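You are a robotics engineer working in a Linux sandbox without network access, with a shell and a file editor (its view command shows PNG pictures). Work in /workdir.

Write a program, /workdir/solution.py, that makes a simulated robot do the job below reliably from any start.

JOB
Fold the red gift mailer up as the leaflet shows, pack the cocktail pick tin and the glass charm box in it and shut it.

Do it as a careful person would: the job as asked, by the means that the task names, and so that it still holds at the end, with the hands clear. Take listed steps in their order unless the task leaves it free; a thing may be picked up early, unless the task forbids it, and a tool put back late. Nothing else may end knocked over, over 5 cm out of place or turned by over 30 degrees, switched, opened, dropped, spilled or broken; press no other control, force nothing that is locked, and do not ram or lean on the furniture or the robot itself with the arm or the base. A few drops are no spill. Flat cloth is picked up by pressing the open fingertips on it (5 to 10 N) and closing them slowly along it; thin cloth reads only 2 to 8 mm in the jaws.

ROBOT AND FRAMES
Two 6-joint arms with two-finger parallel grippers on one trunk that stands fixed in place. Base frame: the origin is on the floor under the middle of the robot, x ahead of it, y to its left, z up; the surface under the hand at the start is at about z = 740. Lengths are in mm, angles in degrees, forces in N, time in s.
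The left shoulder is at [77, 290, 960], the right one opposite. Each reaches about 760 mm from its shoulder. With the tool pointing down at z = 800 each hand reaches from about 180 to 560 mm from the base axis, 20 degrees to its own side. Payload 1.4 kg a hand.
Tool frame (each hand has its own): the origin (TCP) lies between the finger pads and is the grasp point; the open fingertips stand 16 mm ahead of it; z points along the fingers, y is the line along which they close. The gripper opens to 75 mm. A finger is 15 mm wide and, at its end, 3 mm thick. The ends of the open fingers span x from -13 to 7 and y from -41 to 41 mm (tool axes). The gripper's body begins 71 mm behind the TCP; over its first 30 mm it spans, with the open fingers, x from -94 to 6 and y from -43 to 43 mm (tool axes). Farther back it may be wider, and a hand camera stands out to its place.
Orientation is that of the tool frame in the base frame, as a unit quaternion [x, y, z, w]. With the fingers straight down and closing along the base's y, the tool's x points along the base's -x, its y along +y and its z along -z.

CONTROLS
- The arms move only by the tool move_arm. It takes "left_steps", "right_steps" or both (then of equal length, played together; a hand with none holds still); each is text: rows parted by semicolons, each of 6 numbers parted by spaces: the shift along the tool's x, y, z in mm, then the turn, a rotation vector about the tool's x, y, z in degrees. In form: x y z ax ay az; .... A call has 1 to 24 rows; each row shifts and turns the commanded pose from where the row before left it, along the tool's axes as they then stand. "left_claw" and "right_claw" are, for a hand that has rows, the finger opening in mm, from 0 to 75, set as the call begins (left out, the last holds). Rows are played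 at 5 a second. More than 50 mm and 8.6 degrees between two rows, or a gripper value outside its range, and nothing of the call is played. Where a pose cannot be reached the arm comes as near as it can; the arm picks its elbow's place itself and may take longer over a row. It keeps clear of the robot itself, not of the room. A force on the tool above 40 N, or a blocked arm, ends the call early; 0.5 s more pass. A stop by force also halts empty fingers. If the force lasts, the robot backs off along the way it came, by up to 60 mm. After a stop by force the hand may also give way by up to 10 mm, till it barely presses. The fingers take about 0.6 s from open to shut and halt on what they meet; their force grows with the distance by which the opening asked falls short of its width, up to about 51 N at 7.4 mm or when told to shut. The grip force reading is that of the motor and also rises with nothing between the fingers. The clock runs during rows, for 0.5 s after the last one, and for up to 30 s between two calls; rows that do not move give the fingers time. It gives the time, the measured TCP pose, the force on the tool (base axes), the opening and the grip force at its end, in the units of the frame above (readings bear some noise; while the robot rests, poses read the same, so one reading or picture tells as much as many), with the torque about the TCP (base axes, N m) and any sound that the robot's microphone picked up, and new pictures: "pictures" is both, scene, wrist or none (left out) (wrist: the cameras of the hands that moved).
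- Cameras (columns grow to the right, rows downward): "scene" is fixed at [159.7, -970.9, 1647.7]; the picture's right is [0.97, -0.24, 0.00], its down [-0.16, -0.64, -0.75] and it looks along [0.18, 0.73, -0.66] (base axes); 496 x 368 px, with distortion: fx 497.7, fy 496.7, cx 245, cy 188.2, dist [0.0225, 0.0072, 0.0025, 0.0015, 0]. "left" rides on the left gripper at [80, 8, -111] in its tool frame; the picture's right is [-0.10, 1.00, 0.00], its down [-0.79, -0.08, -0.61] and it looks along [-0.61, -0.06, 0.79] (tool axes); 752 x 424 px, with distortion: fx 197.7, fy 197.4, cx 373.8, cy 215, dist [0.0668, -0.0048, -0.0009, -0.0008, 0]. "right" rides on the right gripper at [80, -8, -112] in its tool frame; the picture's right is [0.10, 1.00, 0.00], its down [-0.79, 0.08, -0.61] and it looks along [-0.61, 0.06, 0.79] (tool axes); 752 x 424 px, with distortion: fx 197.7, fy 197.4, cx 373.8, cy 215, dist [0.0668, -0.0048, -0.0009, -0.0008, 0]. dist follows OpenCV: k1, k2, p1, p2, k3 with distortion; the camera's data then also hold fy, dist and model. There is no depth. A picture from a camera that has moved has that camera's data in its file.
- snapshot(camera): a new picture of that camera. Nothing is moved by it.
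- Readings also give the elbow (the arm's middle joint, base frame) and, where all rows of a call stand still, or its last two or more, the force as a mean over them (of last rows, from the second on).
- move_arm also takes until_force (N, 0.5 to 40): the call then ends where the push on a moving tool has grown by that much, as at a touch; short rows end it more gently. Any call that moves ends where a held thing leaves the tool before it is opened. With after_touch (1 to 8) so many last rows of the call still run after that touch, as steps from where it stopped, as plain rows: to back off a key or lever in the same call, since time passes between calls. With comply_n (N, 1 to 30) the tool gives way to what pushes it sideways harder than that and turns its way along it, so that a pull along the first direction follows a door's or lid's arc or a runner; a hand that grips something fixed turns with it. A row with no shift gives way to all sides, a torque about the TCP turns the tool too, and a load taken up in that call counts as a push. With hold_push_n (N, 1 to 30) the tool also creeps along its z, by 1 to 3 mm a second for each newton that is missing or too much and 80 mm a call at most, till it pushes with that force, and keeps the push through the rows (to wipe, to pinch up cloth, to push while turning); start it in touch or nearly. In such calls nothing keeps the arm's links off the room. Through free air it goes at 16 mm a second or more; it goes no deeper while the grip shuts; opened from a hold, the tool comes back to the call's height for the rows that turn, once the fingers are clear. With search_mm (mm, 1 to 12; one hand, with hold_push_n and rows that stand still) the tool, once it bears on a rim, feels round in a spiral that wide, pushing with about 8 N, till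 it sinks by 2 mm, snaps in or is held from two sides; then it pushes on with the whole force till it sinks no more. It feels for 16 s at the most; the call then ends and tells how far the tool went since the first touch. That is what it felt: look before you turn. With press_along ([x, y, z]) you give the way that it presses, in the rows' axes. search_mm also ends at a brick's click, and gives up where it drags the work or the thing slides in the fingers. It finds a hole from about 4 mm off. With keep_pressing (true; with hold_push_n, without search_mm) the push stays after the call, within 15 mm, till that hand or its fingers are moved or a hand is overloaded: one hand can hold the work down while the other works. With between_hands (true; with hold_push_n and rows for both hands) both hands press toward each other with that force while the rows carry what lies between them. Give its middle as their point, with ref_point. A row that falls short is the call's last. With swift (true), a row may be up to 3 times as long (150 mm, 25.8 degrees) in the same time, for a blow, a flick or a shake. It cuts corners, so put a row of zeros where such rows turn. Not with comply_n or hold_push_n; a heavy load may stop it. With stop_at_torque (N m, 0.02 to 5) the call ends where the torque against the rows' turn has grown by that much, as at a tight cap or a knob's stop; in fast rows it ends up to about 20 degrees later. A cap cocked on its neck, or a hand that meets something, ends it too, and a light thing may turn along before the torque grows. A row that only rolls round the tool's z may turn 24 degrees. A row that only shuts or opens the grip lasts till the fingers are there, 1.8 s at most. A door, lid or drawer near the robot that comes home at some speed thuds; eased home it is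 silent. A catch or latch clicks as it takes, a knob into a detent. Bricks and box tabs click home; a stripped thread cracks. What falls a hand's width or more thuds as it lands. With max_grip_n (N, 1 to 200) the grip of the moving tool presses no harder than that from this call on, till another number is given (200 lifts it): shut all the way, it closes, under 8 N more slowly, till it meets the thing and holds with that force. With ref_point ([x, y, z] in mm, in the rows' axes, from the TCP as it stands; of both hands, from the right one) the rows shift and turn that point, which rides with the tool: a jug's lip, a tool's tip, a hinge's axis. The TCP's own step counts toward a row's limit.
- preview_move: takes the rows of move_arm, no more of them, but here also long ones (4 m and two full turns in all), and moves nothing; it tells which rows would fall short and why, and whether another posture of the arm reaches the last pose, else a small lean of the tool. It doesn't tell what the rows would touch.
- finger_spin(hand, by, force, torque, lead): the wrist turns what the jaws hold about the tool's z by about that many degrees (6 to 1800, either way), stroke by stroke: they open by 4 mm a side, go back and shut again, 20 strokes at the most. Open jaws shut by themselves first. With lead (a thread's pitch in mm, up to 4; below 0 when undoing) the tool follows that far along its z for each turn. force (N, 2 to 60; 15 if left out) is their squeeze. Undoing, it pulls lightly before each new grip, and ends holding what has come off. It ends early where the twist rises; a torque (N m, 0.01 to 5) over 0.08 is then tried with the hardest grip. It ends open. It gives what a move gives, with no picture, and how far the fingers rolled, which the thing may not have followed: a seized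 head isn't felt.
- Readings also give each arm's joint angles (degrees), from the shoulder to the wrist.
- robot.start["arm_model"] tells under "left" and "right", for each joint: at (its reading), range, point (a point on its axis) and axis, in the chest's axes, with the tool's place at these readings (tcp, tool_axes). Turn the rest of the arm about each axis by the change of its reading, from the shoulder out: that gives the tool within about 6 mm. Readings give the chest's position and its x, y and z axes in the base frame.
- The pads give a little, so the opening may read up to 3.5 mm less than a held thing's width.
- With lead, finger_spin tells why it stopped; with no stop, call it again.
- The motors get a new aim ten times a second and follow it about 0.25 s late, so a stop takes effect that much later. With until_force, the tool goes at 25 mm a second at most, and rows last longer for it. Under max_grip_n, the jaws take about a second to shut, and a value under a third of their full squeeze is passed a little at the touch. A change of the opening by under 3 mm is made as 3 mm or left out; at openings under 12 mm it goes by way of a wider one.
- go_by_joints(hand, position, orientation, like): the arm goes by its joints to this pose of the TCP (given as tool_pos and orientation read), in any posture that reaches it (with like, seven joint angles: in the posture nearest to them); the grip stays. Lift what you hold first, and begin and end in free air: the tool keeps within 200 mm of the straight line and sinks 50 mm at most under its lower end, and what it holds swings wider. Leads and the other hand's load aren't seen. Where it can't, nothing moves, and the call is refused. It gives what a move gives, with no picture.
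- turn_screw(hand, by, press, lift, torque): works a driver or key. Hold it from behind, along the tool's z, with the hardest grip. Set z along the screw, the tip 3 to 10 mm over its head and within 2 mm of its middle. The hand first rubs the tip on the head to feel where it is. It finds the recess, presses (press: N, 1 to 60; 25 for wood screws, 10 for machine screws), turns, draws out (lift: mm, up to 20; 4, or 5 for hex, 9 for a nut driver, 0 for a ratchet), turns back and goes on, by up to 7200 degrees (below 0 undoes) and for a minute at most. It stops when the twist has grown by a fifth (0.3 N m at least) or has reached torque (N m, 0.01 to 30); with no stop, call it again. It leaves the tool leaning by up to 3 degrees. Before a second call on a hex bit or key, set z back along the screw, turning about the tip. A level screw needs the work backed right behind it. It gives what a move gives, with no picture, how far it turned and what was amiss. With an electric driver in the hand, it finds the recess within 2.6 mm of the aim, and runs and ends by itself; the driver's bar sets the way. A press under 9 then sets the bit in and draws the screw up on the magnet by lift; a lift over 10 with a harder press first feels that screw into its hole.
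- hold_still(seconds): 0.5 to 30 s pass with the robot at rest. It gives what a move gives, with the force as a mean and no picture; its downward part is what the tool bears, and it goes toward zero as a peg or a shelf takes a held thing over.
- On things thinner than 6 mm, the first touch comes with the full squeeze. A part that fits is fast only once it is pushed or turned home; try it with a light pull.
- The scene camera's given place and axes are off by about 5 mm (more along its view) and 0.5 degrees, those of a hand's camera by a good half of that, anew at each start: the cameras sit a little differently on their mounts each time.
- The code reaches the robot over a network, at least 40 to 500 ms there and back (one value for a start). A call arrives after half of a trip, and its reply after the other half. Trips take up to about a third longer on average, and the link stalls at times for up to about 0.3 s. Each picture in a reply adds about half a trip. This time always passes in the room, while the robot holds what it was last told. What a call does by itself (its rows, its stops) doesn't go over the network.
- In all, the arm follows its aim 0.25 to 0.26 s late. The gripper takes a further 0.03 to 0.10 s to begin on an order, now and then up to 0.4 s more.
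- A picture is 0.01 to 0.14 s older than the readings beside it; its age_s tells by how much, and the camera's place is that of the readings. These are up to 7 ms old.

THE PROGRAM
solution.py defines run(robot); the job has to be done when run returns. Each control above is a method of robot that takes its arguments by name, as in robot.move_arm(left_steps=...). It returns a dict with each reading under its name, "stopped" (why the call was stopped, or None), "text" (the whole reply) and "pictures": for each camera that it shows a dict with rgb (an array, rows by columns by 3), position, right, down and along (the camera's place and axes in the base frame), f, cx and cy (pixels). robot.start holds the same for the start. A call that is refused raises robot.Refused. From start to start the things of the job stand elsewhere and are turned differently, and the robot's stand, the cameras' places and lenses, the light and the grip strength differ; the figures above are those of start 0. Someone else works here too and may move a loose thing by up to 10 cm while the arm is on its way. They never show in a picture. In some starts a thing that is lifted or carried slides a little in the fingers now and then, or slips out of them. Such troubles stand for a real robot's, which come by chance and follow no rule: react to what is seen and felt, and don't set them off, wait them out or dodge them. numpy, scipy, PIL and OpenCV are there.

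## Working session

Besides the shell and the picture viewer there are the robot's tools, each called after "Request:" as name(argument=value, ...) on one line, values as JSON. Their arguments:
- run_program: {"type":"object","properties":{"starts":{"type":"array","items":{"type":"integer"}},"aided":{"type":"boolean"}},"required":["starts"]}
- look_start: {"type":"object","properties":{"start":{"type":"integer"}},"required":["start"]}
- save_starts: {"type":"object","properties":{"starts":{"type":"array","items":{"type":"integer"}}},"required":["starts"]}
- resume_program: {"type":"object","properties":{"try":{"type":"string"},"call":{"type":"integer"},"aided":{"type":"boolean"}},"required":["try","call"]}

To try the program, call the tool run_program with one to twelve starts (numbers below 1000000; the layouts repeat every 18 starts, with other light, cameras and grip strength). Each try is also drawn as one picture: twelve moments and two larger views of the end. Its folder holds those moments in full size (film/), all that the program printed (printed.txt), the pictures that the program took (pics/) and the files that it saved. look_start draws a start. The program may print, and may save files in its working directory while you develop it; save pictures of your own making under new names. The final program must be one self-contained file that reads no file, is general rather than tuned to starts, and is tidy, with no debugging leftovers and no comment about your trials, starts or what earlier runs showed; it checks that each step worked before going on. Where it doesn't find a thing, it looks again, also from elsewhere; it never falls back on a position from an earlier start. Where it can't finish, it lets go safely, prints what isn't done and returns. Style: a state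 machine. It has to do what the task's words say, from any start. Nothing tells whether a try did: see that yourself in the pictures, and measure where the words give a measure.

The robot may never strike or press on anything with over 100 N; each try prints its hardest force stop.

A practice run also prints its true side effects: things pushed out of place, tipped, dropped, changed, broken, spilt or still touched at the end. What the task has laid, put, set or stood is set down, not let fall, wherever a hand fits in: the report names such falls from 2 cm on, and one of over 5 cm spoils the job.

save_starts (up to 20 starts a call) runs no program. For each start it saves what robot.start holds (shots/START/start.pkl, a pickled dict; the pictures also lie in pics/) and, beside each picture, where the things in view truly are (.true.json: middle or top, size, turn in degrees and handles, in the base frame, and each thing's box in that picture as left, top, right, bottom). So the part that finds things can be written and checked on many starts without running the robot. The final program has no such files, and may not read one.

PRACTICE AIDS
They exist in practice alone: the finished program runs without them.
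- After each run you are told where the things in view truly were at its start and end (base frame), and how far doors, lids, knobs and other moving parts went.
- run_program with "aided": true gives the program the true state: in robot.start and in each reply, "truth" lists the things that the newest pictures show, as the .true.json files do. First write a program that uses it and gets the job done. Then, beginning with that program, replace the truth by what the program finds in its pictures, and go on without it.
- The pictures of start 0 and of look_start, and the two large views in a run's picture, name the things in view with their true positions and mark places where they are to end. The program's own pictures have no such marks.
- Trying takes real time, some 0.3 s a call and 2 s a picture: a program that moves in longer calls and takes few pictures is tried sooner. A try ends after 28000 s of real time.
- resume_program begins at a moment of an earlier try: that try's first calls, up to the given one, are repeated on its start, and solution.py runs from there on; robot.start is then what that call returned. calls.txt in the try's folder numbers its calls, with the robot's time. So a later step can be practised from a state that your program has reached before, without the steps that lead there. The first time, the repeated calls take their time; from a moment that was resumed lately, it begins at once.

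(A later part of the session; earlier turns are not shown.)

```bash
cd /workdir; cat src/c_vision.py
```

```text
# ------------------------------------------------------------------ vision

class View:
    """A picture with its camera's place, and the solids of the robot that may hide things in it.

    doubt tells how far off the camera may be: along the base axes (mm) and about them (degrees).
    """

    def __init__(self, picture, axes, eye, doubt, solids):
        self.lens = {key: picture[key] for key in ("f", "fy", "cx", "cy", "dist")}
        self.axes, self.eye, self.doubt = axes, eye, np.repeat(doubt, 3)
        r, g, b = cv2.GaussianBlur(picture["rgb"].astype(np.float32), (0, 0), 0.7).transpose(2, 0, 1)
        self.chroma = np.minimum(r - g, r - 2 * g + b)
        self.redness = self.chroma / (r + 10)
        self.hidden = np.zeros(r.shape, np.uint8)
        for solid in solids:
            ahead = self.in_front(solid)
            if ahead.sum() > 2:
                cv2.fillConvexPoly(self.hidden, cv2.convexHull(np.int32(self.project(solid[ahead]))), 1)
        self.evidence = {"red": np.clip((self.redness - 0.3) / 0.08, -1, 1)}
        blueness, greenness = (b - np.maximum(r, g)) / (b + 10) - 0.1, (g - r) / (g + 10) - 0.06
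        for colour, shade in (("green", np.minimum(greenness, -blueness) / 0.06), ("blue", blueness / 0.06)):
            shade = cv2.morphologyEx(shade, cv2.MORPH_CLOSE, np.ones((5, 5)))
            self.evidence[colour] = np.clip(shade, -0.1, 1)
            self.evidence["red"][shade > 1] = 0
        for shade in self.evidence.values():
            shade[(self.hidden > 0) & (shade < 0)] = 0

    def in_front(self, points):
        local = (points - self.eye) @ self.axes
        return local[..., 2] > 0.3 * np.linalg.norm(local, axis=-1)

    def project(self, points):
        local = (points - self.eye) @ self.axes
        depth = np.maximum(local[..., 2], 0.3 * np.hypot(local[..., 0], local[..., 1]) + 1e-6)
        x, y = local[..., 0] / depth, local[..., 1] / depth
        k1, k2, p1, p2, k3 = self.lens["dist"]
        r2 = np.minimum(x * x + y * y, 6)
        gain = 1 + k1 * r2 + k2 * r2 ** 2 + k3 * r2 ** 3
        return np.stack([
            self.lens["f"] * (x * gain + 2 * p1 * x * y + p2 * (r2 + 2 * x * x)) + self.lens["cx"],
            self.lens["fy"] * (y * gain + 2 * p2 * x * y + p1 * (r2 + 2 * y * y)) + self.lens["cy"]], -1)

    def pixel_size(self, thing):
        return norm(vec(*thing.place[:2], TABLE) - self.eye) / self.lens["f"]

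    def silhouette(self, thing):
        outlines = thing.outlines(self.eye)
        ends = np.cumsum([len(outline) for outline in outlines])[:-1]
        return filled(self.hidden.shape, np.split(self.project(np.vstack(outlines)), ends))

    def table_map(self, colour, xs, ys):
        """The evidence of a colour, laid out on a grid on the table."""
        grid = np.stack(np.broadcast_arrays(xs[None], ys[:, None], TABLE), -1)
        pixels = self.project(grid).astype(np.float32)
        return cv2.remap(self.evidence[colour], pixels, None, cv2.INTER_LINEAR) * self.in_front(grid)

    def find_edges(self, mailer, reach):
        """Pairs points of the mailer's silhouette with the nearest borders of red in the picture."""
        points = np.vstack(mailer.outlines(self.eye))
        placed = mailer.panels()
        outward = np.vstack([SAMPLES[name][1] @ placed[name][0].T for name in PANELS])
        along = np.vstack([np.cross(Z, SAMPLES[name][1]) @ placed[name][0].T for name in PANELS])
        pixels = self.project(points)
        tangent = self.project(points + along) - pixels
        spacing = np.linalg.norm(tangent, axis=1)
        normal = tangent[:, ::-1] * (1, -1) / (spacing[:, None] + 1e-9)
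        normal *= np.sign(((self.project(points + outward) - pixels) * normal).sum(1))[:, None]

        def sample(image, offsets, order=0):
            at = pixels[:, None] + offsets[..., None] * normal[:, None]
            return map_coordinates(image, [at[..., 1], at[..., 0]], order=order, mode="nearest")

        free = self.in_front(points) & (spacing > 0.05)
        free &= ~sample(self.silhouette(mailer), vec(2, 3.5)).any(1)
        steps = np.arange(-reach - 1, reach + 1.1, 0.5)
        profile = sample(self.chroma, steps, 1)
        drop = profile[:, :-4] - profile[:, 4:]
        best = (drop * (1 - 0.3 * abs(steps[2:-2]) / reach)).argmax(1)
        peak = np.clip(best, 1, drop.shape[1] - 2)
        a, b, c = (drop[np.arange(len(peak)), peak + i] for i in (-1, 0, 1))
        offset = steps[peak + 2] + np.clip(0.25 * (a - c) / np.minimum(a - 2 * b + c, -1e-6), -0.5, 0.5)
        found = pixels + offset[:, None] * normal
        across = offset[:, None] + vec(-2, 2.5)
        redness = sample(self.redness, across, 1)
        free &= ((found > 4) & (found < vec(*self.hidden.shape[::-1]) - 5)).all(1)
        free &= ~sample(self.hidden, across).any(1)
        good = free & (best == peak) & (redness[:, 0] > 0.3) & (redness[:, 1] < 0.27)
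        return good, found[good], normal[good], np.minimum(1, 1.25 * spacing[good]), free.sum()


def filled(shape, polygons):
    mask = np.zeros(shape, np.uint8)
    for polygon in polygons:
        cv2.fillPoly(mask, [np.int32(np.round(polygon * 16))], 1, shift=4)
    return mask


def search(thing, views, colour, span, turns, step, radius, pull=0.0):
    """Moves the thing to where it covers most of its colour. Returns the share of it that is seen there."""
    half, shifts = int(radius / step), int(span / step)
    grid = np.arange(-half - shifts, half + shifts + 1) * step
    start = thing.place.copy()
    maps = [view.table_map(colour, start[0] + grid, start[1] + grid) for view in views]
    offsets = np.arange(-shifts, shifts + 1) * step
    best = (-np.inf, 0, start)
    for turn in turns:
        thing.place = start + (0, 0, turn)
        total, shares = -pull * (np.hypot(offsets[None], offsets[:, None]) + abs(turn)), []
        for view, seen in zip(views, maps):
            eye = view.eye
            shadows = [eye[:2] + (p[:, :2] - eye[:2]) * (eye[2] - TABLE) / np.maximum(eye[2] - p[:, 2:], 20)
                       for p in thing.outlines(eye)]
            shape = filled((2 * half + 1,) * 2, [(shadow - start[:2]) / step + half for shadow in shadows])
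            shares.append(cv2.matchTemplate(seen, shape.astype(np.float32), cv2.TM_CCORR) / max(shape.sum(), 1))
            total = total + shares[-1]
        i, j = np.unravel_index(total.argmax(), total.shape)
        if total[i, j] > best[0]:
            best = total[i, j], max(share[i, j] for share in shares), start + (offsets[j], offsets[i], turn)
    thing.place = best[2]
    return best[1]


def overlap(mailer, views):
    """Area of red that the mailer covers, less the area of other things that it covers (mm^2)."""
    return sum(float((view.evidence["red"] * view.silhouette(mailer)).sum()) * view.pixel_size(mailer) ** 2
               for view in views)


def scan(mailer, views, crease, angles):
    """Gives a crease the angle that fits best; the believed one stands unless the pictures speak against it."""
    believed, scores = mailer.angle[crease], {}
    for angle in (believed, *angles):
        mailer.angle[crease] = angle
        scores[angle] = overlap(mailer, views) - 30 * np.sqrt(abs(angle - believed))
    mailer.angle[crease] = max(scores, key=scores.get)


def refine(mailer, views, creases=(), reaches=(8, 5, 3), place_doubt=10.0):
    """Least squares on the silhouette: the mailer's place, the given creases, and the cameras within their doubt.

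    Returns the share of the silhouette that lies on a border of red, and the information on the unknowns.
    """
    first = 3 + len(creases)
    doubt = np.concatenate([[place_doubt] * 3, [8.0] * len(creases), *(np.r_[view.doubt, 0.2] for view in views)])
    moved = np.zeros(len(doubt))
    for reach in reaches:
        matches = [view.find_edges(mailer, reach) for view in views]
        for _ in range(2):
            info, pull, placed = np.diag(doubt ** -2.0), moved / doubt ** 2, mailer.panels()
            on_border = 0
            for k, (view, (good, found, normal, weight, _)) in enumerate(zip(views, matches)):
                points = np.vstack(mailer.outlines(view.eye))[good]
                pixels, column = view.project(points), first + 7 * k
                slope = np.stack([((view.project(points + 0.1 * e) - pixels) * normal).sum(1) * 10
                                  for e in np.eye(3)], 1)
                jacobian = np.zeros((len(points), len(doubt)))
                jacobian[:, :2] = slope[:, :2]
                jacobian[:, 2] = np.radians(np.cross(points - mailer.frame()[0], slope)[:, 2])
                for i, crease in enumerate(creases):
                    (axes, origin), (_, point, axis, _) = placed[crease], PANELS[crease]
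                    torque = np.cross(points - origin - axes @ vec(*point, 0), slope) @ (axes @ vec(*axis, 0))
                    jacobian[:, 3 + i] = np.radians(torque) * CARRIED[crease][good]
                jacobian[:, column:column + 3] = -slope
                jacobian[:, column + 3:column + 6] = -np.radians(np.cross(points - view.eye, slope))
                jacobian[:, column + 6] = 1
                error = ((pixels - found) * normal).sum(1) + moved[column + 6]
                weight = weight / (1 + (error / (0.25 * reach)) ** 2)
                info += jacobian.T @ (weight[:, None] * jacobian)
                pull += jacobian.T @ (weight * error)
                on_border += (abs(error) < 1.5).sum()
            step = -np.linalg.solve(info, pull)
            moved += step
            mailer.place = mailer.place + step[:3]
            for crease, change in zip(creases, step[3:]):
                mailer.angle[crease] += change
            for view, change in zip(views, step[first:].reshape(-1, 7)):
                view.eye, view.axes = view.eye + change[:3], rotation(change[3:6]) @ view.axes
    return on_border / max(40, sum(match[4] for match in matches)), info


def find_item(item, views, span):
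    """Looks for an item within span of its believed place; tells whether it is seen."""
    believed = item.place.copy()
    search(item, views, item.colour, span, range(-90, 90, 15), 5, 100)
    share = search(item, views, item.colour, 9, np.arange(-10, 11, 2.0), 1.5, 100)
    if share < 0.45:
        item.place = believed
    return share >= 0.45
```

```bash
cd /workdir; cat src/d_rig.py
```

```text
# ---------------------------------------------------------------- the arms

JOINTS = [0, 1, 3, 4, 5, 6]
FINGERTIP = vec(0, 0, 16)
SERVO_GAIN = vec(80, 80, 80, 10, 10, 10)            # N m per radian
LINK_FLEX = vec(0.05, 0.03, 0.08, 0.55, 0.3, 0.3)   # degrees per N m that the readings miss
FRICTION_LAG = vec(0.4, 0.8, 0.6, 0.45, 0.45, 0.35)  # degrees


def solid(points):
    """A convex solid, as points along the lines between its corners."""
    return np.array([a + (b - a) * t for a, b in itertools.combinations(np.array(points, float), 2)
                     for t in (0, 0.25, 0.5, 0.75, 1)])


def block(xs, ys, zs):
    return solid(list(itertools.product(xs, ys, zs)))


FINGER = solid([(x, y, 19) for x in (-10, 10) for y in (-3, 6)]
               + [(x, y, -58) for x in (-100, 10) for y in (-3, 32)])
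PALM = block((-100, 12), (-75, 75), (-56, -100))
WRIST = block((-85, -5), (-40, 40), (-100, -210))
CAMERA = block((0, 115), (-32, 32), (-92, -148))
JOINT = block((-45, 45), (-45, 45), (-45, 45))
TRUNK = block((-100, 166), (-430, 430), (790, 878))


class Step:
    """A waypoint in the mailer's frame: a fingertip's place, the tool's axes and the force it is to exert.

    finger is the offset of that fingertip along the tool's y.
    """

    def __init__(self, at, axes, force=NO_FORCE, finger=0.0):
        self.at, self.axes, self.finger = np.array(at, float), axes, finger
        self.force = np.array(force, float)


class Arm:
    """An arm's kinematics, its calibration, and the soft joints' give and lag."""

    def __init__(self, side, start):
        self.side, self.name = side, NAME[side]
        model, chest = start["arm_model"][self.name], np.array(start["chest position"])
        self.zero, self.range = np.array(model["at"])[JOINTS], np.array(model["range"])[JOINTS]
        self.points = np.array(model["point"])[JOINTS] + chest
        self.axes = np.array([unit(axis) for axis in np.array(model["axis"])[JOINTS]])
        self.tcp = np.array(model["tcp"]) + chest
        self.tool_axes = Rotation.from_matrix(np.array(model["tool_axes"]).T).as_matrix()
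        self.calibration = np.zeros(12)   # joint offsets, then the camera's shift and turn on its mount
        self.lag, self.trim, self.torque = np.zeros(6), np.zeros(6), np.zeros(6)
        self.nudge = np.zeros(3)
        self.read(start)
        self.restart()

    def read(self, reply):
        self.pose = (np.array(reply[self.name + "_tool_pos"], float),
                     Rotation.from_quat(reply[self.name + "_orientation"]).as_matrix())
        self.joints = self.inverse(*self.pose, np.array(reply[self.name + "_joint angles"])[JOINTS])
        self.opening = reply[self.name + "_opening"]

    def restart(self):
        """Takes the present pose as the commanded one."""
        self.command, self.aimed_joints = self.pose, self.joints
        self.torque, self.nudge = np.zeros(6), np.zeros(3)
        place, axes = self.true_pose()
        self.aim = place + axes @ FINGERTIP, axes, NO_FORCE

    def chain(self, joints):
        """The TCP, the tool's axes, and each joint's point and axis."""
        turn, shift, points, axes = np.eye(3), np.zeros(3), [], []
        for point, axis, angle in zip(self.points, self.axes, joints - self.zero):
            points.append(turn @ point + shift)
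            axes.append(turn @ axis)
            joint = rotation(axis * angle)
            shift, turn = shift + turn @ (point - joint @ point), turn @ joint
        return turn @ self.tcp + shift, turn @ self.tool_axes, np.array(points), np.array(axes)

    def inverse(self, place, tool_axes, joints):
        joints = np.array(joints, float)
        for _ in range(30):
            now, now_axes, points, axes = self.chain(joints)
            error = np.r_[place - now, 3 * rotvec(tool_axes @ now_axes.T)]
            if error @ error < 1e-4:
                break
            jacobian = np.vstack([np.radians(np.cross(axes, now - points)).T, 3 * axes.T])
            step = np.linalg.solve(jacobian.T @ jacobian + 1e-3 * np.eye(6), jacobian.T @ error)
            joints += step * min(1, 25 / abs(step).max())
        return joints

    def sag(self, joints):
        """How far the links bend under their own weight, as joint angles."""
        _, tool_axes, p, axes = self.chain(joints)
        masses = vec(0, 1.2, 1.0, 0.45, 0.4, 0.7)[:, None]
        centres = np.array([p[0], (p[1] + p[2]) / 2, (p[2] + p[3]) / 2, p[4], p[5], p[5] + 40 * tool_axes[:, 2]])
        moments = np.array([(masses[i:] * (centres[i:] - p[i])).sum(0) for i in range(6)])
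        return 9.81e-3 * np.cross(moments, axes)[:, 2] * LINK_FLEX * (0, 1, 1, 1, 1, 0)

    def true_pose(self):
        return self.chain(self.joints + self.calibration[:6] + self.sag(self.joints) - self.torque * LINK_FLEX)[:2]

    def levers(self, joints):
        """Joint torque (N m) for each newton at the fingertips."""
        place, tool_axes, points, axes = self.chain(joints)
        return np.cross(axes, place + tool_axes @ FINGERTIP - points) / 1000

    def margin(self, tip, axes):
        """How far the joints stay from their stops (degrees) with the fingertips at tip; negative out of reach."""
        joints = self.inverse(tip - axes @ FINGERTIP, axes, self.zero)
        place, reached = self.chain(joints)[:2]
        miss = norm(place + reached @ FINGERTIP - tip)
        return -miss if miss > 1 else min((joints - self.range[:, 0]).min(), (self.range[:, 1] - joints).min())

    def joints_for(self, tip, axes, near):
        """The joint readings at which the fingertips truly lie at tip."""
        true = self.inverse(tip - axes @ FINGERTIP, axes, near + self.calibration[:6])
        return true - self.calibration[:6] - self.sag(true)

    def plan(self, goals, stride, twist):
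        """Rows that carry the fingertips through the goals, leading them so far as to exert each goal's force."""
        tip, axes, force = self.aim
        joints, rows = self.joints_for(tip, axes, self.joints), []
        for goal_tip, goal_axes, goal_force in goals:
            turn = rotvec(axes.T @ goal_axes)
            count = max(norm(goal_tip - tip) / stride, norm(turn) / twist, norm(goal_force - force) / 2.5)
            for t in np.linspace(0, 1, max(1, int(np.ceil(count - 0.05))) + 1)[1:]:
                before = joints
                joints = self.joints_for(tip + (goal_tip - tip) * t, axes @ rotation(turn * t), joints)
                self.lag = np.clip(self.lag + 2 * (joints - before), -FRICTION_LAG, FRICTION_LAG)
                self.torque = self.bearable(joints, self.levers(joints) @ (force + (goal_force - force) * t))
                lead = np.degrees(self.torque / SERVO_GAIN) + self.torque * LINK_FLEX + self.lag + self.trim
                rows += self.rows_to(*self.chain(joints + lead)[:2])
            tip, axes, force = goal_tip, goal_axes, goal_force
        self.aim, self.aimed_joints = (tip, axes, force), joints
        return rows

    def bearable(self, joints, torque):
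        """Scales torque down so that the command stays within the lead that the controller allows."""
        (place, axes), (led, led_axes) = self.chain(joints)[:2], self.chain(joints + np.degrees(torque / SERVO_GAIN))[:2]
        return torque / max(1, norm(led - place) / 118, norm(rotvec(axes.T @ led_axes)) / 22.5)

    def rows_to(self, place, axes):
        now, now_axes = self.command
        turn = rotvec(now_axes.T @ axes)
        count = max(1, int(np.ceil(max(norm(place - now) / 49, norm(turn) / 8.5))))
        self.command = place, axes
        return [np.r_[(now_axes @ rotation(turn * i / count)).T @ (place - now) / count, turn / count]
                for i in range(count)]

    def mount(self, picture):
        """The hand camera's given axes and place in the tool's frame."""
        (place, axes), (camera, eye) = self.pose, given_camera(picture)
        return axes.T @ camera, axes.T @ (eye - place)

    def camera(self, mount, joints, calibration):
        place, axes = self.chain(joints + calibration[:6] + self.sag(joints))[:2]
        return axes @ rotation(calibration[9:]) @ mount[0], place + axes @ (mount[1] + calibration[6:9])

    def solids(self, own_camera):
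        place, axes = self.true_pose()
        finger = FINGER + self.opening / 2 * V
        parts = [finger, finger * (1, -1, 1), PALM, WRIST] + ([] if own_camera else [CAMERA])
        points = self.chain(self.joints)[2]
        links = [] if own_camera else [np.vstack([JOINT + a, JOINT + b]) for a, b in zip(points[1:], points[2:])]
        return [part @ axes.T + place for part in parts] + links


def given_camera(picture):
    return np.column_stack([picture["right"], picture["down"], picture["along"]]), np.array(picture["position"], float)


class Rig:
    """Moves the fingertips in the mailer's frame and takes calibrated pictures."""

    def __init__(self, robot, mailer):
        self.robot, self.mailer, self.reply = robot, mailer, robot.start
        self.arms = {side: Arm(side, robot.start) for side in SIDES}
        self.scene = given_camera(robot.start["pictures"]["scene"])
        self.sightings, self.clicks = [], 0

    def call(self, control, **arguments):
        try:
            self.reply = getattr(self.robot, control)(**arguments)
        except self.robot.Refused as refusal:
            self.restart(SIDES)
            raise Trouble(f"a move was refused: {refusal}") from refusal
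        for arm in self.arms.values():
            arm.read(self.reply)
        self.clicks += sum(line.count("click") for line in self.reply["text"].split("\n") if line.startswith("heard"))
        DEV.called(self, control, arguments)  #D

    def restart(self, sides):
        for side in sides:
            self.arms[side].restart()

    def tip(self, side, finger=0.0):
        (origin, frame), (place, axes) = self.mailer.frame(), self.arms[side].true_pose()
        return frame.T @ (place + axes @ (FINGERTIP + finger * V) - origin)

    def axes(self, side):
        """The aimed axes of a tool."""
        return self.mailer.frame()[1].T @ self.arms[side].aim[1]

    def aimed(self, side):
        """The waypoint that a hand was last sent to."""
        (origin, frame), (tip, axes, force) = self.mailer.frame(), self.arms[side].aim
        return Step(frame.T @ (tip - origin), frame.T @ axes, frame.T @ force)

    def fixed(self, x, y, height, axes, force=NO_FORCE):
        """A waypoint that is given in the base frame, with its height over the table."""
        origin, frame = self.mailer.frame()
        return Step(frame.T @ (vec(x, y, TABLE + height) - origin), frame.T @ axes, force)

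    def go(self, ways, claws=None, stride=35, twist=7.5, rest=0, grip=None, pictures=None, retries=2):
        """Plays a waypoint, or a list of them, for each hand in ways; claws are finger openings by hand."""
        origin, frame = self.mailer.frame()
        ways = {side: way if isinstance(way, list) else [way] for side, way in ways.items()}
        rows = {side: self.arms[side].plan(
            [(origin + frame @ (step.at - step.finger * step.axes[:, 1]), frame @ step.axes, frame @ step.force)
             for step in way], stride, twist) for side, way in ways.items()}
        count = max(map(len, rows.values())) + rest
        for first in range(0, count, 24):
            arguments = {NAME[side] + "_claw": float(opening) for side, opening in (claws or {}).items()}
            for side, own in rows.items():
                part = (own + [np.zeros(6)] * count)[first:min(count, first + 24)]
                arguments[NAME[side] + "_steps"] = ";".join(" ".join(f"{x:.3f}" for x in row) for row in part)
            if grip:
                arguments["max_grip_n"] = grip
            if pictures and first + 24 >= count:
                arguments["pictures"] = pictures
            self.call("move_arm", **arguments)
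            stopped = self.reply["stopped"] or ("out of reach" in self.reply["text"] and "a pose was out of reach")
            if stopped:
                ends = {side: self.aimed(side) for side in SIDES}
                self.restart(SIDES if self.reply["stopped"] else rows)
                if retries and "left the tool" in stopped:
                    return self.go(ends, claws, stride, twist, rest, grip, pictures, retries - 1)
                raise Trouble(stopped)

    def claw(self, sides, opening, grip=200, rows=3):
        """Sets the fingers while the hands keep still."""
        arguments = {"max_grip_n": grip}
        for side in sides:
            arguments[NAME[side] + "_steps"] = ";".join(["0 0 0 0 0 0"] * rows)
            arguments[NAME[side] + "_claw"] = float(opening)
        self.call("move_arm", **arguments)
        if self.reply["stopped"]:
            ends = {side: self.aimed(side) for side in SIDES}
            self.restart(SIDES)
            self.go(ends, dict.fromkeys(sides, opening), rest=rows)

    def settle(self, ways, within=1.5, **options):
        """Goes as go does, then trims away what the soft joints fell short by."""
        self.go(ways, **options)
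        ends = {side: way[-1] if isinstance(way, list) else way for side, way in ways.items()}
        off = [side for side, end in ends.items() if norm(end.at - self.tip(side, end.finger)) > within]
        for side in off:
            arm = self.arms[side]
            arm.trim = np.clip(arm.trim + 0.8 * (arm.aimed_joints - arm.joints), -2.5, 2.5)
        if off:
            self.go({side: ends[side] for side in off})

    def track(self, steps, limit=4, gain=0.6, level=False, **options):
        """Goes to one waypoint a hand, and builds up a small extra force against the error that is left."""
        self.go({side: Step(step.at, step.axes, step.force + self.arms[side].nudge, step.finger)
                 for side, step in steps.items()}, **options)
        keep = vec(1, 1, not level)
        for side, step in steps.items():
            error = keep * (step.at - self.tip(side, step.finger))
            nudge = self.arms[side].nudge + gain * keep * (self.stiffness(side) @ error)
            self.arms[side].nudge = nudge / max(1, norm(nudge) / limit)

    def stiffness(self, side):
        frame, levers = self.mailer.frame()[1], self.arms[side].levers(self.arms[side].joints)
        return frame.T @ np.linalg.inv(levers.T @ (levers / SERVO_GAIN[:, None])) @ frame / 1000

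    def relax(self, *sides):
        for side in sides:
            self.arms[side].nudge = np.zeros(3)

    def lift(self, sides, height):
        """Takes the force off the hands and raises them."""
        self.relax(*sides)
        self.go({side: [Step(self.tip(side) + rise * Z, self.axes(side)) for rise in (0, height)] for side in sides})

    def wait(self, seconds):
        self.call("hold_still", seconds=seconds)

    def take_pictures(self):
        still = "0 0 0 0 0 0"
        self.call("move_arm", left_steps=still, right_steps=still, pictures="both")

    def views(self, doubt=(1.5, 0.4)):
        """The pictures of the last move, by camera, with the hand cameras where the calibration puts them."""
        views = {}
        for name, picture in self.reply["pictures"].items():
            solids = [TRUNK] + [part for arm in self.arms.values() for part in arm.solids(arm.name == name)]
            if name == "scene":
                views[name] = View(picture, *self.scene, (0.5, 0.03), solids)
            for side, arm in self.arms.items():
                if arm.name == name:
                    camera = arm.camera(arm.mount(picture), arm.joints, arm.calibration)
                    views[side] = View(picture, *camera, doubt, solids)
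        return views

    def sight(self, side):
        """Fits the last picture of a hand camera to the flat blank and keeps it for the calibration."""
        view, arm = self.views((15, 4))[side], self.arms[side]
        share, info = refine(self.mailer, [view], reaches=(32, 22, 14, 8, 4, 3), place_doubt=1e-3)
        DEV.sighted(self, side, view, share)  #D
        if share > 0.7:
            spread = np.linalg.inv(info)[3:9, 3:9] + np.diag(vec(0.8, 0.8, 0.8, 0.2, 0.2, 0.2) ** 2)
            self.sightings.append((side, arm.mount(self.reply["pictures"][arm.name]), arm.joints,
                                   view.axes, view.eye, np.linalg.inv(np.linalg.cholesky(spread))))

    def sight_both(self):
        for side in SIDES:
            self.sight(side)

    def blank_unmoved(self):
        """Tells from the last scene picture whether the blank still lies where it is believed to."""
        believed = self.mailer.place
        share = refine(self.mailer, [self.views()["scene"]], reaches=(6, 4, 3))[0]
        moved, self.mailer.place = abs(self.mailer.place - believed), believed
        return share > 0.6 and (moved < (4, 4, 1.2)).all()

    def calibrate(self):
        """Solves for both arms' calibrations and for the shift and turn by which the scene camera is off."""
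        pivot = vec(350, 0, TABLE)
        doubt = np.r_[np.tile([1.5, 1.5, 1.5, 2.5, 2, 2.5, 1.5, 1.5, 2, 0.3, 0.3, 0.3], 2), 8, 8, 0.7]

        def corrected(axes, eye, x):
            turn = rotation(x[26] * Z)
            return turn @ axes, pivot + turn @ (eye - pivot) + vec(*x[24:26], 0)

        def errors(x):
            parts = [x / doubt]
            for side, mount, joints, axes, eye, weight in self.sightings:
                axes, eye = corrected(axes, eye, x)
                own_axes, own_eye = self.arms[side].camera(mount, joints, x[:12] if side == LEFT else x[12:24])
                error = weight @ np.r_[own_eye - eye, rotvec(own_axes @ axes.T)]
                parts.append(error / (1 + error @ error / 50) ** 0.25)
            return np.concatenate(parts)

        x = np.r_[self.arms[LEFT].calibration, self.arms[RIGHT].calibration, 0, 0, 0]
        for _ in range(5):
            error = errors(x)
            jacobian = np.stack([(errors(x + 0.02 * e) - error) / 0.02 for e in np.eye(27)], 1)
            x -= np.linalg.lstsq(jacobian, error, rcond=None)[0]
        DEV.log("calibration", x[:12], x[12:24], x[24:], np.linalg.norm(errors(x)[27:].reshape(-1, 6), axis=1))  #D
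        self.arms[LEFT].calibration, self.arms[RIGHT].calibration = x[:12], x[12:24]
        self.scene = corrected(*self.scene, x)
        self.sightings = [(*old[:3], *corrected(*old[3:5], x), old[5]) for old in self.sightings]
        self.mailer.place = np.r_[corrected(np.eye(3), self.mailer.frame()[0], x)[1][:2], self.mailer.place[2] + x[26]]
```

```bash
cd /workdir; sed -n 1,330p src/e_hands.py
```

```text
# ----------------------------------------------------------- the hand work

LID_HINGE = vec(0, 57, 64.25)


def front_point(u, angle, height):
    """A point of the front wall, which stands at angle."""
    cos, sin = cos_sin(angle)
    return vec(u, -56.5 - height * cos, THICK / 2 + height * sin)


def ear_point(side, end, wall, angle, radius, height, behind):
    """A point just behind an ear of the front (end -1) or back (end 1) wall, and the way that it folds."""
    (wall_cos, wall_sin), (cos, sin) = cos_sin(wall), cos_sin(angle)
    up, inside = vec(0, end * wall_cos, wall_sin), vec(0, -end * wall_sin, wall_cos)
    radial, onward = side * U * cos + inside * sin, inside * cos - side * U * sin
    return vec(side * 90, end * 56.5, THICK / 2) + height * up + radius * radial - behind * onward, onward


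def lid_point(lid, along, u=0.0, above=0.0):
    cos, sin = cos_sin(lid)
    return LID_HINGE + vec(u, above * cos - along * sin, above * sin + along * cos)


def flap_point(lid, flap, along, u=0.0, above=0.0):
    return lid_point(lid, 109.5) + lid_point(lid + flap, along, u, above) - LID_HINGE


class Hands(Rig):
    """The folds, one method each. They begin and end with the hands in free air."""

    def stand_by(self, shift=0.0):
        """Takes both hands out to the sides and takes pictures from there."""
        x, y = np.clip(self.mailer.place[0] - 30, 290, 370), 0.6 * self.mailer.place[1]
        self.go({side: self.fixed(x + shift / 2, y - side * (245 + shift), 150 + abs(shift),
                                  tool(90 * side, 35, 180 + side * 20)) for side in SIDES},
                claws=both(75), rest=2, grip=200, pictures="both")
        for side in SIDES:
            if norm(self.tip(side) - self.aimed(side).at) > 12:
                self.arms[side].trim = np.zeros(6)
                self.restart([side])

    def withdraw(self):
        """Lets go of the card and draws both hands out of the mailer."""
        self.relax(*SIDES)
        self.go({side: Step(self.tip(side), self.axes(side)) for side in SIDES}, grip=200, rest=3,
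                claws={side: min(75, arm.opening + 20) for side, arm in self.arms.items()})
        ways = {}
        for side in SIDES:
            axes = self.axes(side)
            u, v, z = self.tip(side) - 40 * axes[:, 2]
            ways[side] = [Step((u, v, z), axes), Step((u, v, max(z, 95)), axes),
                          Step((side * max(side * u, 200), v, max(z, 120)), axes)]
        self.go(ways, stride=20)

    def pin(self, side, u, v, axes, force):
        """Holds the card down on the table with the fingertips; returns the waypoint that does so."""
        self.settle({side: Step((u, v, 14), axes)}, within=2)
        self.go({side: Step((u, v, 4), axes, -3 * Z)}, stride=6)
        self.go({side: Step(self.tip(side), axes, -force * Z)})
        return Step(self.tip(side), axes, -force * Z)

    def swing(self, side, centre, radius, angles, axes, push, start=V, squeeze=0.0, most=9.0, finger=0.0, give=0.5):
        """Carries a fingertip round a crease, pushing the harder the more it lags. Returns the last push."""
        stretch = 0.0
        for angle in angles:
            cos, sin = cos_sin(angle)
            radial, onward = start * cos + Z * sin, Z * cos - start * sin
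            self.go({side: Step(centre + (radius + stretch) * radial, axes, push * onward - squeeze * radial, finger)},
                    stride=12)
            reached = self.tip(side, finger) - centre
            push = np.clip(push - 0.7 * (onward @ self.stiffness(side) @ onward) * (reached @ onward), -2, most)
            stretch = np.clip(give * (reached @ radial - radius), -12, 12)
        return push

    def slide(self, sides, goal, down):
        """Takes the mailer to goal with the hands that are on it; a single hand has to turn with it."""
        spots, axes = {side: self.tip(side) for side in sides}, {side: self.axes(side) for side in sides}
        start, way = self.mailer.place, goal - self.mailer.place
        count = int(max(norm(way[:2]) / 25, abs(way[2]) / 7)) + 1
        for index in range(1, count + 6):
            self.mailer.place = start + way * min(1, index / count)
            if len(sides) > 1:
                axes = {side: self.axes(side) for side in sides}
            lag = {side: (spots[side] - self.tip(side)) * (1, 1, 0) for side in sides}
            if index > count and max(map(norm, lag.values())) < 4:
                break
            self.track({side: Step(spots[side], axes[side], down * (0.4 * lag[side] / max(4, norm(lag[side])) - Z))
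                        for side in sides}, gain=0.8, level=True, stride=12)
        self.relax(*sides)

    def drag_spot(self, side, goal):
        """Where and how a hand presses on the blank. Tilting it toward the robot keeps the press from fading."""
        def in_base(spot, place):
            return vec(*place[:2], TABLE) + rotation(place[2] * Z) @ spot

        spots = [vec(side * 140, -35, 0), vec(side * 140, 10, 0), vec(side * 140, 40, 0), vec(side * 118, 85, 0)]
        spots = spots[:1 if self.mailer.angle["back"] > 12 else 4]
        places = self.mailer.place, goal
        spot = min(spots, key=lambda spot: max(abs(in_base(spot, place)[0] - 370) for place in places))
        for tilt in (14, 7, 0) if self.mailer.angle["back"] < 50 else (5,):
            axes = blade(180, tilt, 22 - tilt / 2, -side * 90)
            if min(self.arms[side].margin(in_base(spot + 28 * Z, place), axes) for place in places) > 12:
                break
        return spot, self.mailer.frame()[1].T @ axes

    def drag(self, goal):
        """Slides the blank by pressing on its flat side panels."""
        spots, axes = {}, {}
        for side in SIDES:
            spots[side], axes[side] = self.drag_spot(side, goal)
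        self.go({side: [Step(spots[side] + (side * 45, -10, 70), axes[side]), Step(spots[side] + 28 * Z, axes[side])]
                 for side in SIDES}, claws=both(0))
        self.go({side: Step(spots[side] + 5 * Z, axes[side], -2 * Z) for side in SIDES}, stride=8)
        self.go({side: Step(self.tip(side), axes[side], -9 * Z) for side in SIDES})
        self.slide(SIDES, goal, 9)
        self.go({side: [Step(self.tip(side) + rise, self.axes(side)) for rise in (0, 25 * Z, (side * 60, -10, 90))]
                 for side in SIDES})

    def tow(self, goal):
        """Slides the mailer by its front wall."""
        side = LEFT if self.mailer.place[1] > 0 else RIGHT
        self.pinch_front_wall(side, 30)
        self.slide([side], goal, 4)
        self.release_front_wall(side)

    def tour(self, side):
        """Sights the flat blank with one hand's camera from postures like those of the work."""
        for at, axes in (((side * 60, 125, 100), tool(90, 10, 270 + side * 20)),
                         ((side * 20, 145, 70), tool(90 + side * 80, 25, 270 + side * 80)),
                         ((side * 10, 105, 80), tool(90 - side * 40, 15, 270 - side * 30)),
                         ((side * 60, 85, 60), tool(90, 30, 270))):
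            self.go({side: Step(at, axes)}, rest=1, pictures="wrist")
            self.sight(side)
        self.go({side: Step((side * 230, 40, 140), tool(inward(side), 20, 270 + side * 20))})

    def flick_up_lid(self):
        """Catches the left wing's far edge on a finger pad, flicks it up, then lifts the lid from below."""
        holder, pusher, toward = blade(90, 0, 35, 0), blade(289, 10, 20, 199), heading(289)
        finger, edge = finger_toward(pusher, -toward, 60), vec(-100, 213, 0)

        def at_edge(gap, height, force=NO_FORCE):
            return Step(edge - gap * toward + height * Z, pusher, force, finger)

        self.go({RIGHT: [Step((80, 15, 90), holder), Step((-10, 15, 35), holder)],
                 LEFT: [Step((-170, 150, 110), pusher), at_edge(13, 40)]}, claws={RIGHT: 50, LEFT: 60})
        self.pin(RIGHT, -10, 15, holder, 26)
        if self.mailer.angle["back"] + self.mailer.angle["lid"] / 2 < 6:
            self.settle({LEFT: at_edge(13, 8.5)})
            self.go({LEFT: at_edge(13, 3.5, -6 * Z)}, stride=3, rest=1)
            level = self.tip(LEFT, finger)[2]
            self.go({LEFT: [at_edge(10, level, -3 * Z), at_edge(3, level, 2 * toward - 3 * Z)]
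                     + [at_edge(0, level, force * toward - 3 * Z) for force in np.arange(2, 6.1, 0.7)]}, stride=1.5)
            self.go({LEFT: at_edge(0, level, 6 * toward - Z)})
            centre = edge + toward * ((self.tip(LEFT, finger) - edge) @ toward) + vec(0, -156.5, level)
            arc = []
            for angle in range(5, 56, 5):
                cos, sin = cos_sin(angle)
                squeeze, push = np.interp(angle, (35, 60), (6, 3)), np.interp(angle, (0, 25), (1.5, 3))
                arc.append(Step(centre + 156.5 * vec(0, cos, sin), pusher,
                                push * vec(0, -sin, cos) + squeeze * vec(toward[0], -cos, -sin), finger))
            self.go({LEFT: arc}, stride=14)
            self.go({LEFT: [Step(at, pusher, finger=finger)
                            for at in (self.tip(LEFT, finger) + (0, 20, 10), (-150, 205, 125), (-112, 232, 45))]})
        self.go({LEFT: Step((-106, 228, 9), pusher, finger=finger)}, stride=20)
        centre = vec(-104, 56.5, -10)
        self.swing(LEFT, centre, 156, (8, 14, 20, 26, 32, 40, 48, 56, 64, 72, 80), pusher, 1.5,
                   squeeze=1.5, finger=finger)
        self.go({LEFT: [Step(centre + 152 * vec(0, *cos_sin(angle)), pusher, finger=finger)
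                        for angle in (70, 56, 42, 28)]}, stride=12)
        self.go({LEFT: [Step(at, pusher, finger=finger) for at in ((-125, 210, 110), (-200, 150, 125))]})
        self.lift([RIGHT], 30)
        self.go({RIGHT: Step((140, 0, 100), holder)})

    def crease_back_wall(self, depth):
        """Bends the back wall far past upright, to depth, so that it springs back to about upright."""
        holder, pusher, wall = blade(0, 0, 35, 180), tool(180, 45, -20), self.mailer.angle["back"]
        centre = vec(94, 62, -18)
        behind = centre + vec(2, 0, 0) + 156 * vec(0, *cos_sin(wall + 3))
        self.go({LEFT: Step((-198, 10, 35), holder),
                 RIGHT: [Step(at, pusher) for at in ((200, 60, 100), behind + (80, 10, 5), behind + (0, 14, -6))]},
                claws={LEFT: 50, RIGHT: 0})
        self.pin(LEFT, -198, 10, holder, 20)
        push = 0.5
        for angle in np.arange(90, wall + 9, -13)[::-1]:
            push = self.swing(RIGHT, centre, 154, [angle], pusher, push, squeeze=np.interp(angle, (50, 80), (2, 0)))
        push = self.swing(RIGHT, vec(94, 60, 0), 136, (102, 114, 125), pusher, push)
        for u, radius in ((80, 120), (65, 100), (55, 80)):
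            push = self.swing(RIGHT, vec(u, 60, 2), radius, [125], pusher, 1.15 * push, squeeze=1)
        self.swing(RIGHT, vec(55, 58, 4), 76, (132, 139, depth), pusher, push, most=3)
        cos, sin = cos_sin(depth - 2)
        self.go({RIGHT: Step(vec(55, 58, 4) + 76 * vec(0, cos, sin), pusher, 6 * vec(0, -sin, cos))}, stride=5)
        self.wait(25)
        self.go({RIGHT: [Step(at, pusher) for at in ((55, 14, 66), (70, 45, 85), (80, 85, 85), (190, 85, 130))]},
                stride=20)
        self.lift([LEFT], 60)

    def rock_back(self):
        """Pushes the standing lid back until the front of the blank rises from the table."""
        rocker, pincher = blade(90, 33, 15, 180), blade(90, 30, 15, 0)
        near = min(40, self.mailer.point("lid", 0, 220)[1] - 22)
        self.go({LEFT: [Step((-120, -30, 140), rocker), Step((-40, near, 165), rocker)],
                 RIGHT: [Step((130, -100, 120), pincher), Step((42, -125, 135), pincher)]},
                claws={LEFT: 0, RIGHT: 60})
        self.go({LEFT: [Step((-40, v, z), rocker) for v, z in ((62, 163), (100, 146), (122, 130), (143, 104))]},
                stride=7, rest=1, pictures="both")

    def raise_front_wall(self):
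        """Pinches the raised front wall and stands it up while the blank sinks back onto the table."""
        rocker, pincher = self.axes(LEFT), self.axes(RIGHT)
        grasp = self.mailer.point("front", 42, -92.5) + 20 * tool(90, 30, 0)[:, 2]
        self.go({RIGHT: Step(grasp - 55 * tool(90, 30, 0)[:, 2], pincher)})
        self.settle({RIGHT: Step(grasp, pincher)}, stride=12)
        self.claw([RIGHT], 26)
        self.go({LEFT: [Step(at, rocker) for at in ((-45, 100, 150), (-70, 45, 170), (-170, -10, 160))]}, stride=12)
        self.mailer.angle["base"] = 0
        self.claw([RIGHT], 0, grip=30, rows=6)
        for tilt, height, force in ((20, 14, 3), (8, 4, 6), (-3, 0, 9), (15, 0, 5), (32, 0, 2)):
            self.go({RIGHT: Step(front_point(42, 90 - tilt, 19) + (height - 1) * Z, blade(90, tilt, 15, 0),
                                 -force * Z)}, stride=5, twist=4)
        self.claw([RIGHT], 44)
        self.go({RIGHT: [Step(at, self.axes(RIGHT)) for at in ((55, -105, 75), (150, -90, 120))]}, stride=15)

    def crease_front_wall(self):
        """Bends the front wall far past upright, so that it springs back to about upright."""
        holder, pusher, wall = blade(90, 4, 28, 180), blade(90, 28, 27, 0), min(self.mailer.angle["front"], 85)
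        finger, centre = finger_toward(pusher, -V, 44), vec(36, -56.5, 2)

        def around(angle, radius=50, force=NO_FORCE):
            return Step(centre + radius * vec(0, *cos_sin(180 - angle)), pusher, force, finger)

        outside = around(wall - 20)
        self.go({LEFT: [Step((-110, 10, 110), holder), Step((-30, 28, 40), holder)],
                 RIGHT: Step(outside.at - 60 * pusher[:, 2], pusher, finger=finger)}, claws={LEFT: 0, RIGHT: 44})
        self.go({RIGHT: outside}, stride=10)
        pin, push = self.pin(LEFT, -30, 32, holder, 22), 2.0
        for angle in (60, 80, 100, 115, 128, 138):
            if angle > wall:
                self.go({LEFT: Step(pin.at, holder, pin.force - 0.3 * push * cos_sin(angle)[1] * V)})
                push = self.swing(RIGHT, centre, 50, [angle], pusher, push, -V, 1.5, 8, finger)
        self.go({RIGHT: around(140, force=vec(0, 5.4, -7.2))}, stride=5)
        self.wait(24)
        self.go({RIGHT: [around(angle, 52) for angle in (125, 100, 75, 62)]}, stride=10)
        self.go({RIGHT: [Step(at, pusher, finger=finger) for at in ((66, -115, 100), (160, -100, 125))]})
        self.lift([LEFT], 25)
        self.go({LEFT: [Step(at, holder) for at in ((-70, 10, 100), (-160, -10, 120))]})

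    def fold_back_ear(self, side):
        """Pushes a back ear in from behind with the shut fingers, while the other hand pins the base."""
        holder, poker = blade(90, 11, 30, outward(-side)), tool(inward(side), 45, 270)

        def ear(angle, radius=44, height=14, behind=6, wall=80):
            return ear_point(side, 1, wall, angle, radius, height, behind)

        def paddle(angle):
            return blade(90, np.interp(angle, (30, 110), (16, 21)), np.interp(angle, (30, 110), (42, 28)),
                         outward(side))

        self.go({-side: [Step((-side * 150, -4, 110), holder), Step((-side * 55, 1, 60), holder)],
                 side: [Step((side * 205, 75, 70), poker), Step(ear(-20, 52, 16)[0], poker)]}, claws=both(0))
        self.pin(-side, -side * 40, 6, holder, 22)
        self.settle({side: Step(ear(-14)[0], poker)}, within=2)
        self.go({side: [Step(at, poker, 1.5 * onward) for at, onward in map(ear, (10, 30, 48, 64))]}, stride=8)
        self.go({side: [Step((side * u, v, z), axes) for u, v, z, axes in (
            (150, 42, 18, poker), (185, 40, 25, poker), (185, 40, 25, paddle(0)), (155, 52, 16, paddle(0)),
            (137, 51, 16, paddle(0)))]}, stride=20)
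        for angle in (40, 65, 90, 115, 135, 148):
            at, onward = ear(angle, 40, 16, wall=80 if angle < 100 else 74)
            self.go({side: Step(at, paddle(angle), 1.5 * onward)}, stride=8)
        self.wait(6)
        self.go({side: [Step(ear(angle, 42, 18)[0], paddle(angle)) for angle in (125, 100, 75)]
                 + [Step((side * 150, 10, 60), paddle(75)), Step((side * 200, -10, 110), paddle(75))]}, stride=12)
        self.lift([-side], 90)

    def fold_front_ear(self, side):
        """Pinches a front ear from above and turns it in, while the other hand pins the far side panel."""
        holder, wall = blade(90, 5, 25, outward(-side)), self.mailer.angle["front"]

        def grasp(angle, height=36, turn=None):
            axes = rotation((90 - wall) * U) @ tool(0, 0, -90 - side * (90 - (angle if turn is None else turn)))
            return Step(ear_point(side, -1, wall, angle, 33, height, 0)[0], axes)

        start = max(5, self.mailer.angle["front ear", side])
        aside = Step((side * 165, -30, 105), grasp(110).axes)
        self.go({-side: [Step((-side * 200, -5, 100), holder), Step((-side * 175, -5, 40), holder)],
                 side: [aside, grasp(start, 78, max(30, start))]}, claws={-side: 40, side: 36})
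        self.pin(-side, -side * 160, -5, holder, 18)
        self.settle({side: grasp(start, 64, max(30, start))}, within=2)
        self.go({side: grasp(start, turn=max(30, start))}, stride=8)
        self.go({side: grasp(max(30, start))}, claws={side: 0}, stride=4, rest=3, grip=15)
        self.go({side: [grasp(angle) for angle in range(40, 151, 10) if angle > start]}, stride=8)
        self.wait(4)
        self.go({side: [grasp(angle) for angle in np.linspace(150, 88, 7)]}, stride=8)
        self.claw([side], 24)
        self.go({side: [grasp(88, 78), aside]}, stride=12)
        self.lift([-side], 90)

    def pinch_front_wall(self, side, u=52):
        """Takes the front wall between the fingers; returns where."""
        wall = self.mailer.angle["front"]
        axes = blade(90, 90 - wall, 24, outward(side))
        self.go({side: [Step((side * 150, -55, 125), axes), Step(front_point(side * (u + 22), wall, 100), axes)]},
                claws={side: 36})
        self.settle({side: Step(front_point(side * (u + 12), wall, 72), axes)}, within=2)
        self.go({side: Step(front_point(side * u, wall, 36), axes)}, stride=9)
        self.claw([side], 0, grip=30, rows=5)
        if not 1 < self.arms[side].opening < 8:
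            raise Trouble("the fingers missed the front wall")
        return self.tip(side)

    def hold_by_front_wall(self, side, grasp):
        """Stands the pinched front wall upright and presses the mailer down by it."""
        axes = blade(90, 0, 24, outward(side))
        self.go({side: Step((grasp[0], -56.5, grasp[2]), axes, -3 * Z)}, stride=6)
        self.go({side: Step((grasp[0], -56.5, self.tip(side)[2]), axes, -16 * Z)})

    def release_front_wall(self, side):
        at, axes = self.tip(side), self.axes(side)
        self.go({side: Step(at, axes)})
        self.claw([side], 24)
        self.go({side: [Step(at + (side * 15, 0, 45), axes), Step((side * 150, -55, 125), axes)]}, stride=15)

    def push_back_wall(self, side, angles):
        """Sweeps a fingertip round the back wall's crease, at the height of a wing."""
        axes = tool(inward(side), 45, 270 + 70 * side)

        def around(u, angle):
            return Step(vec(side * u, 60, 0) + 136 * vec(0, *cos_sin(angle)), axes)

        self.go({side: [Step((side * 215, 0, 125), axes), around(195, angles[0]), around(102, angles[0])]},
```

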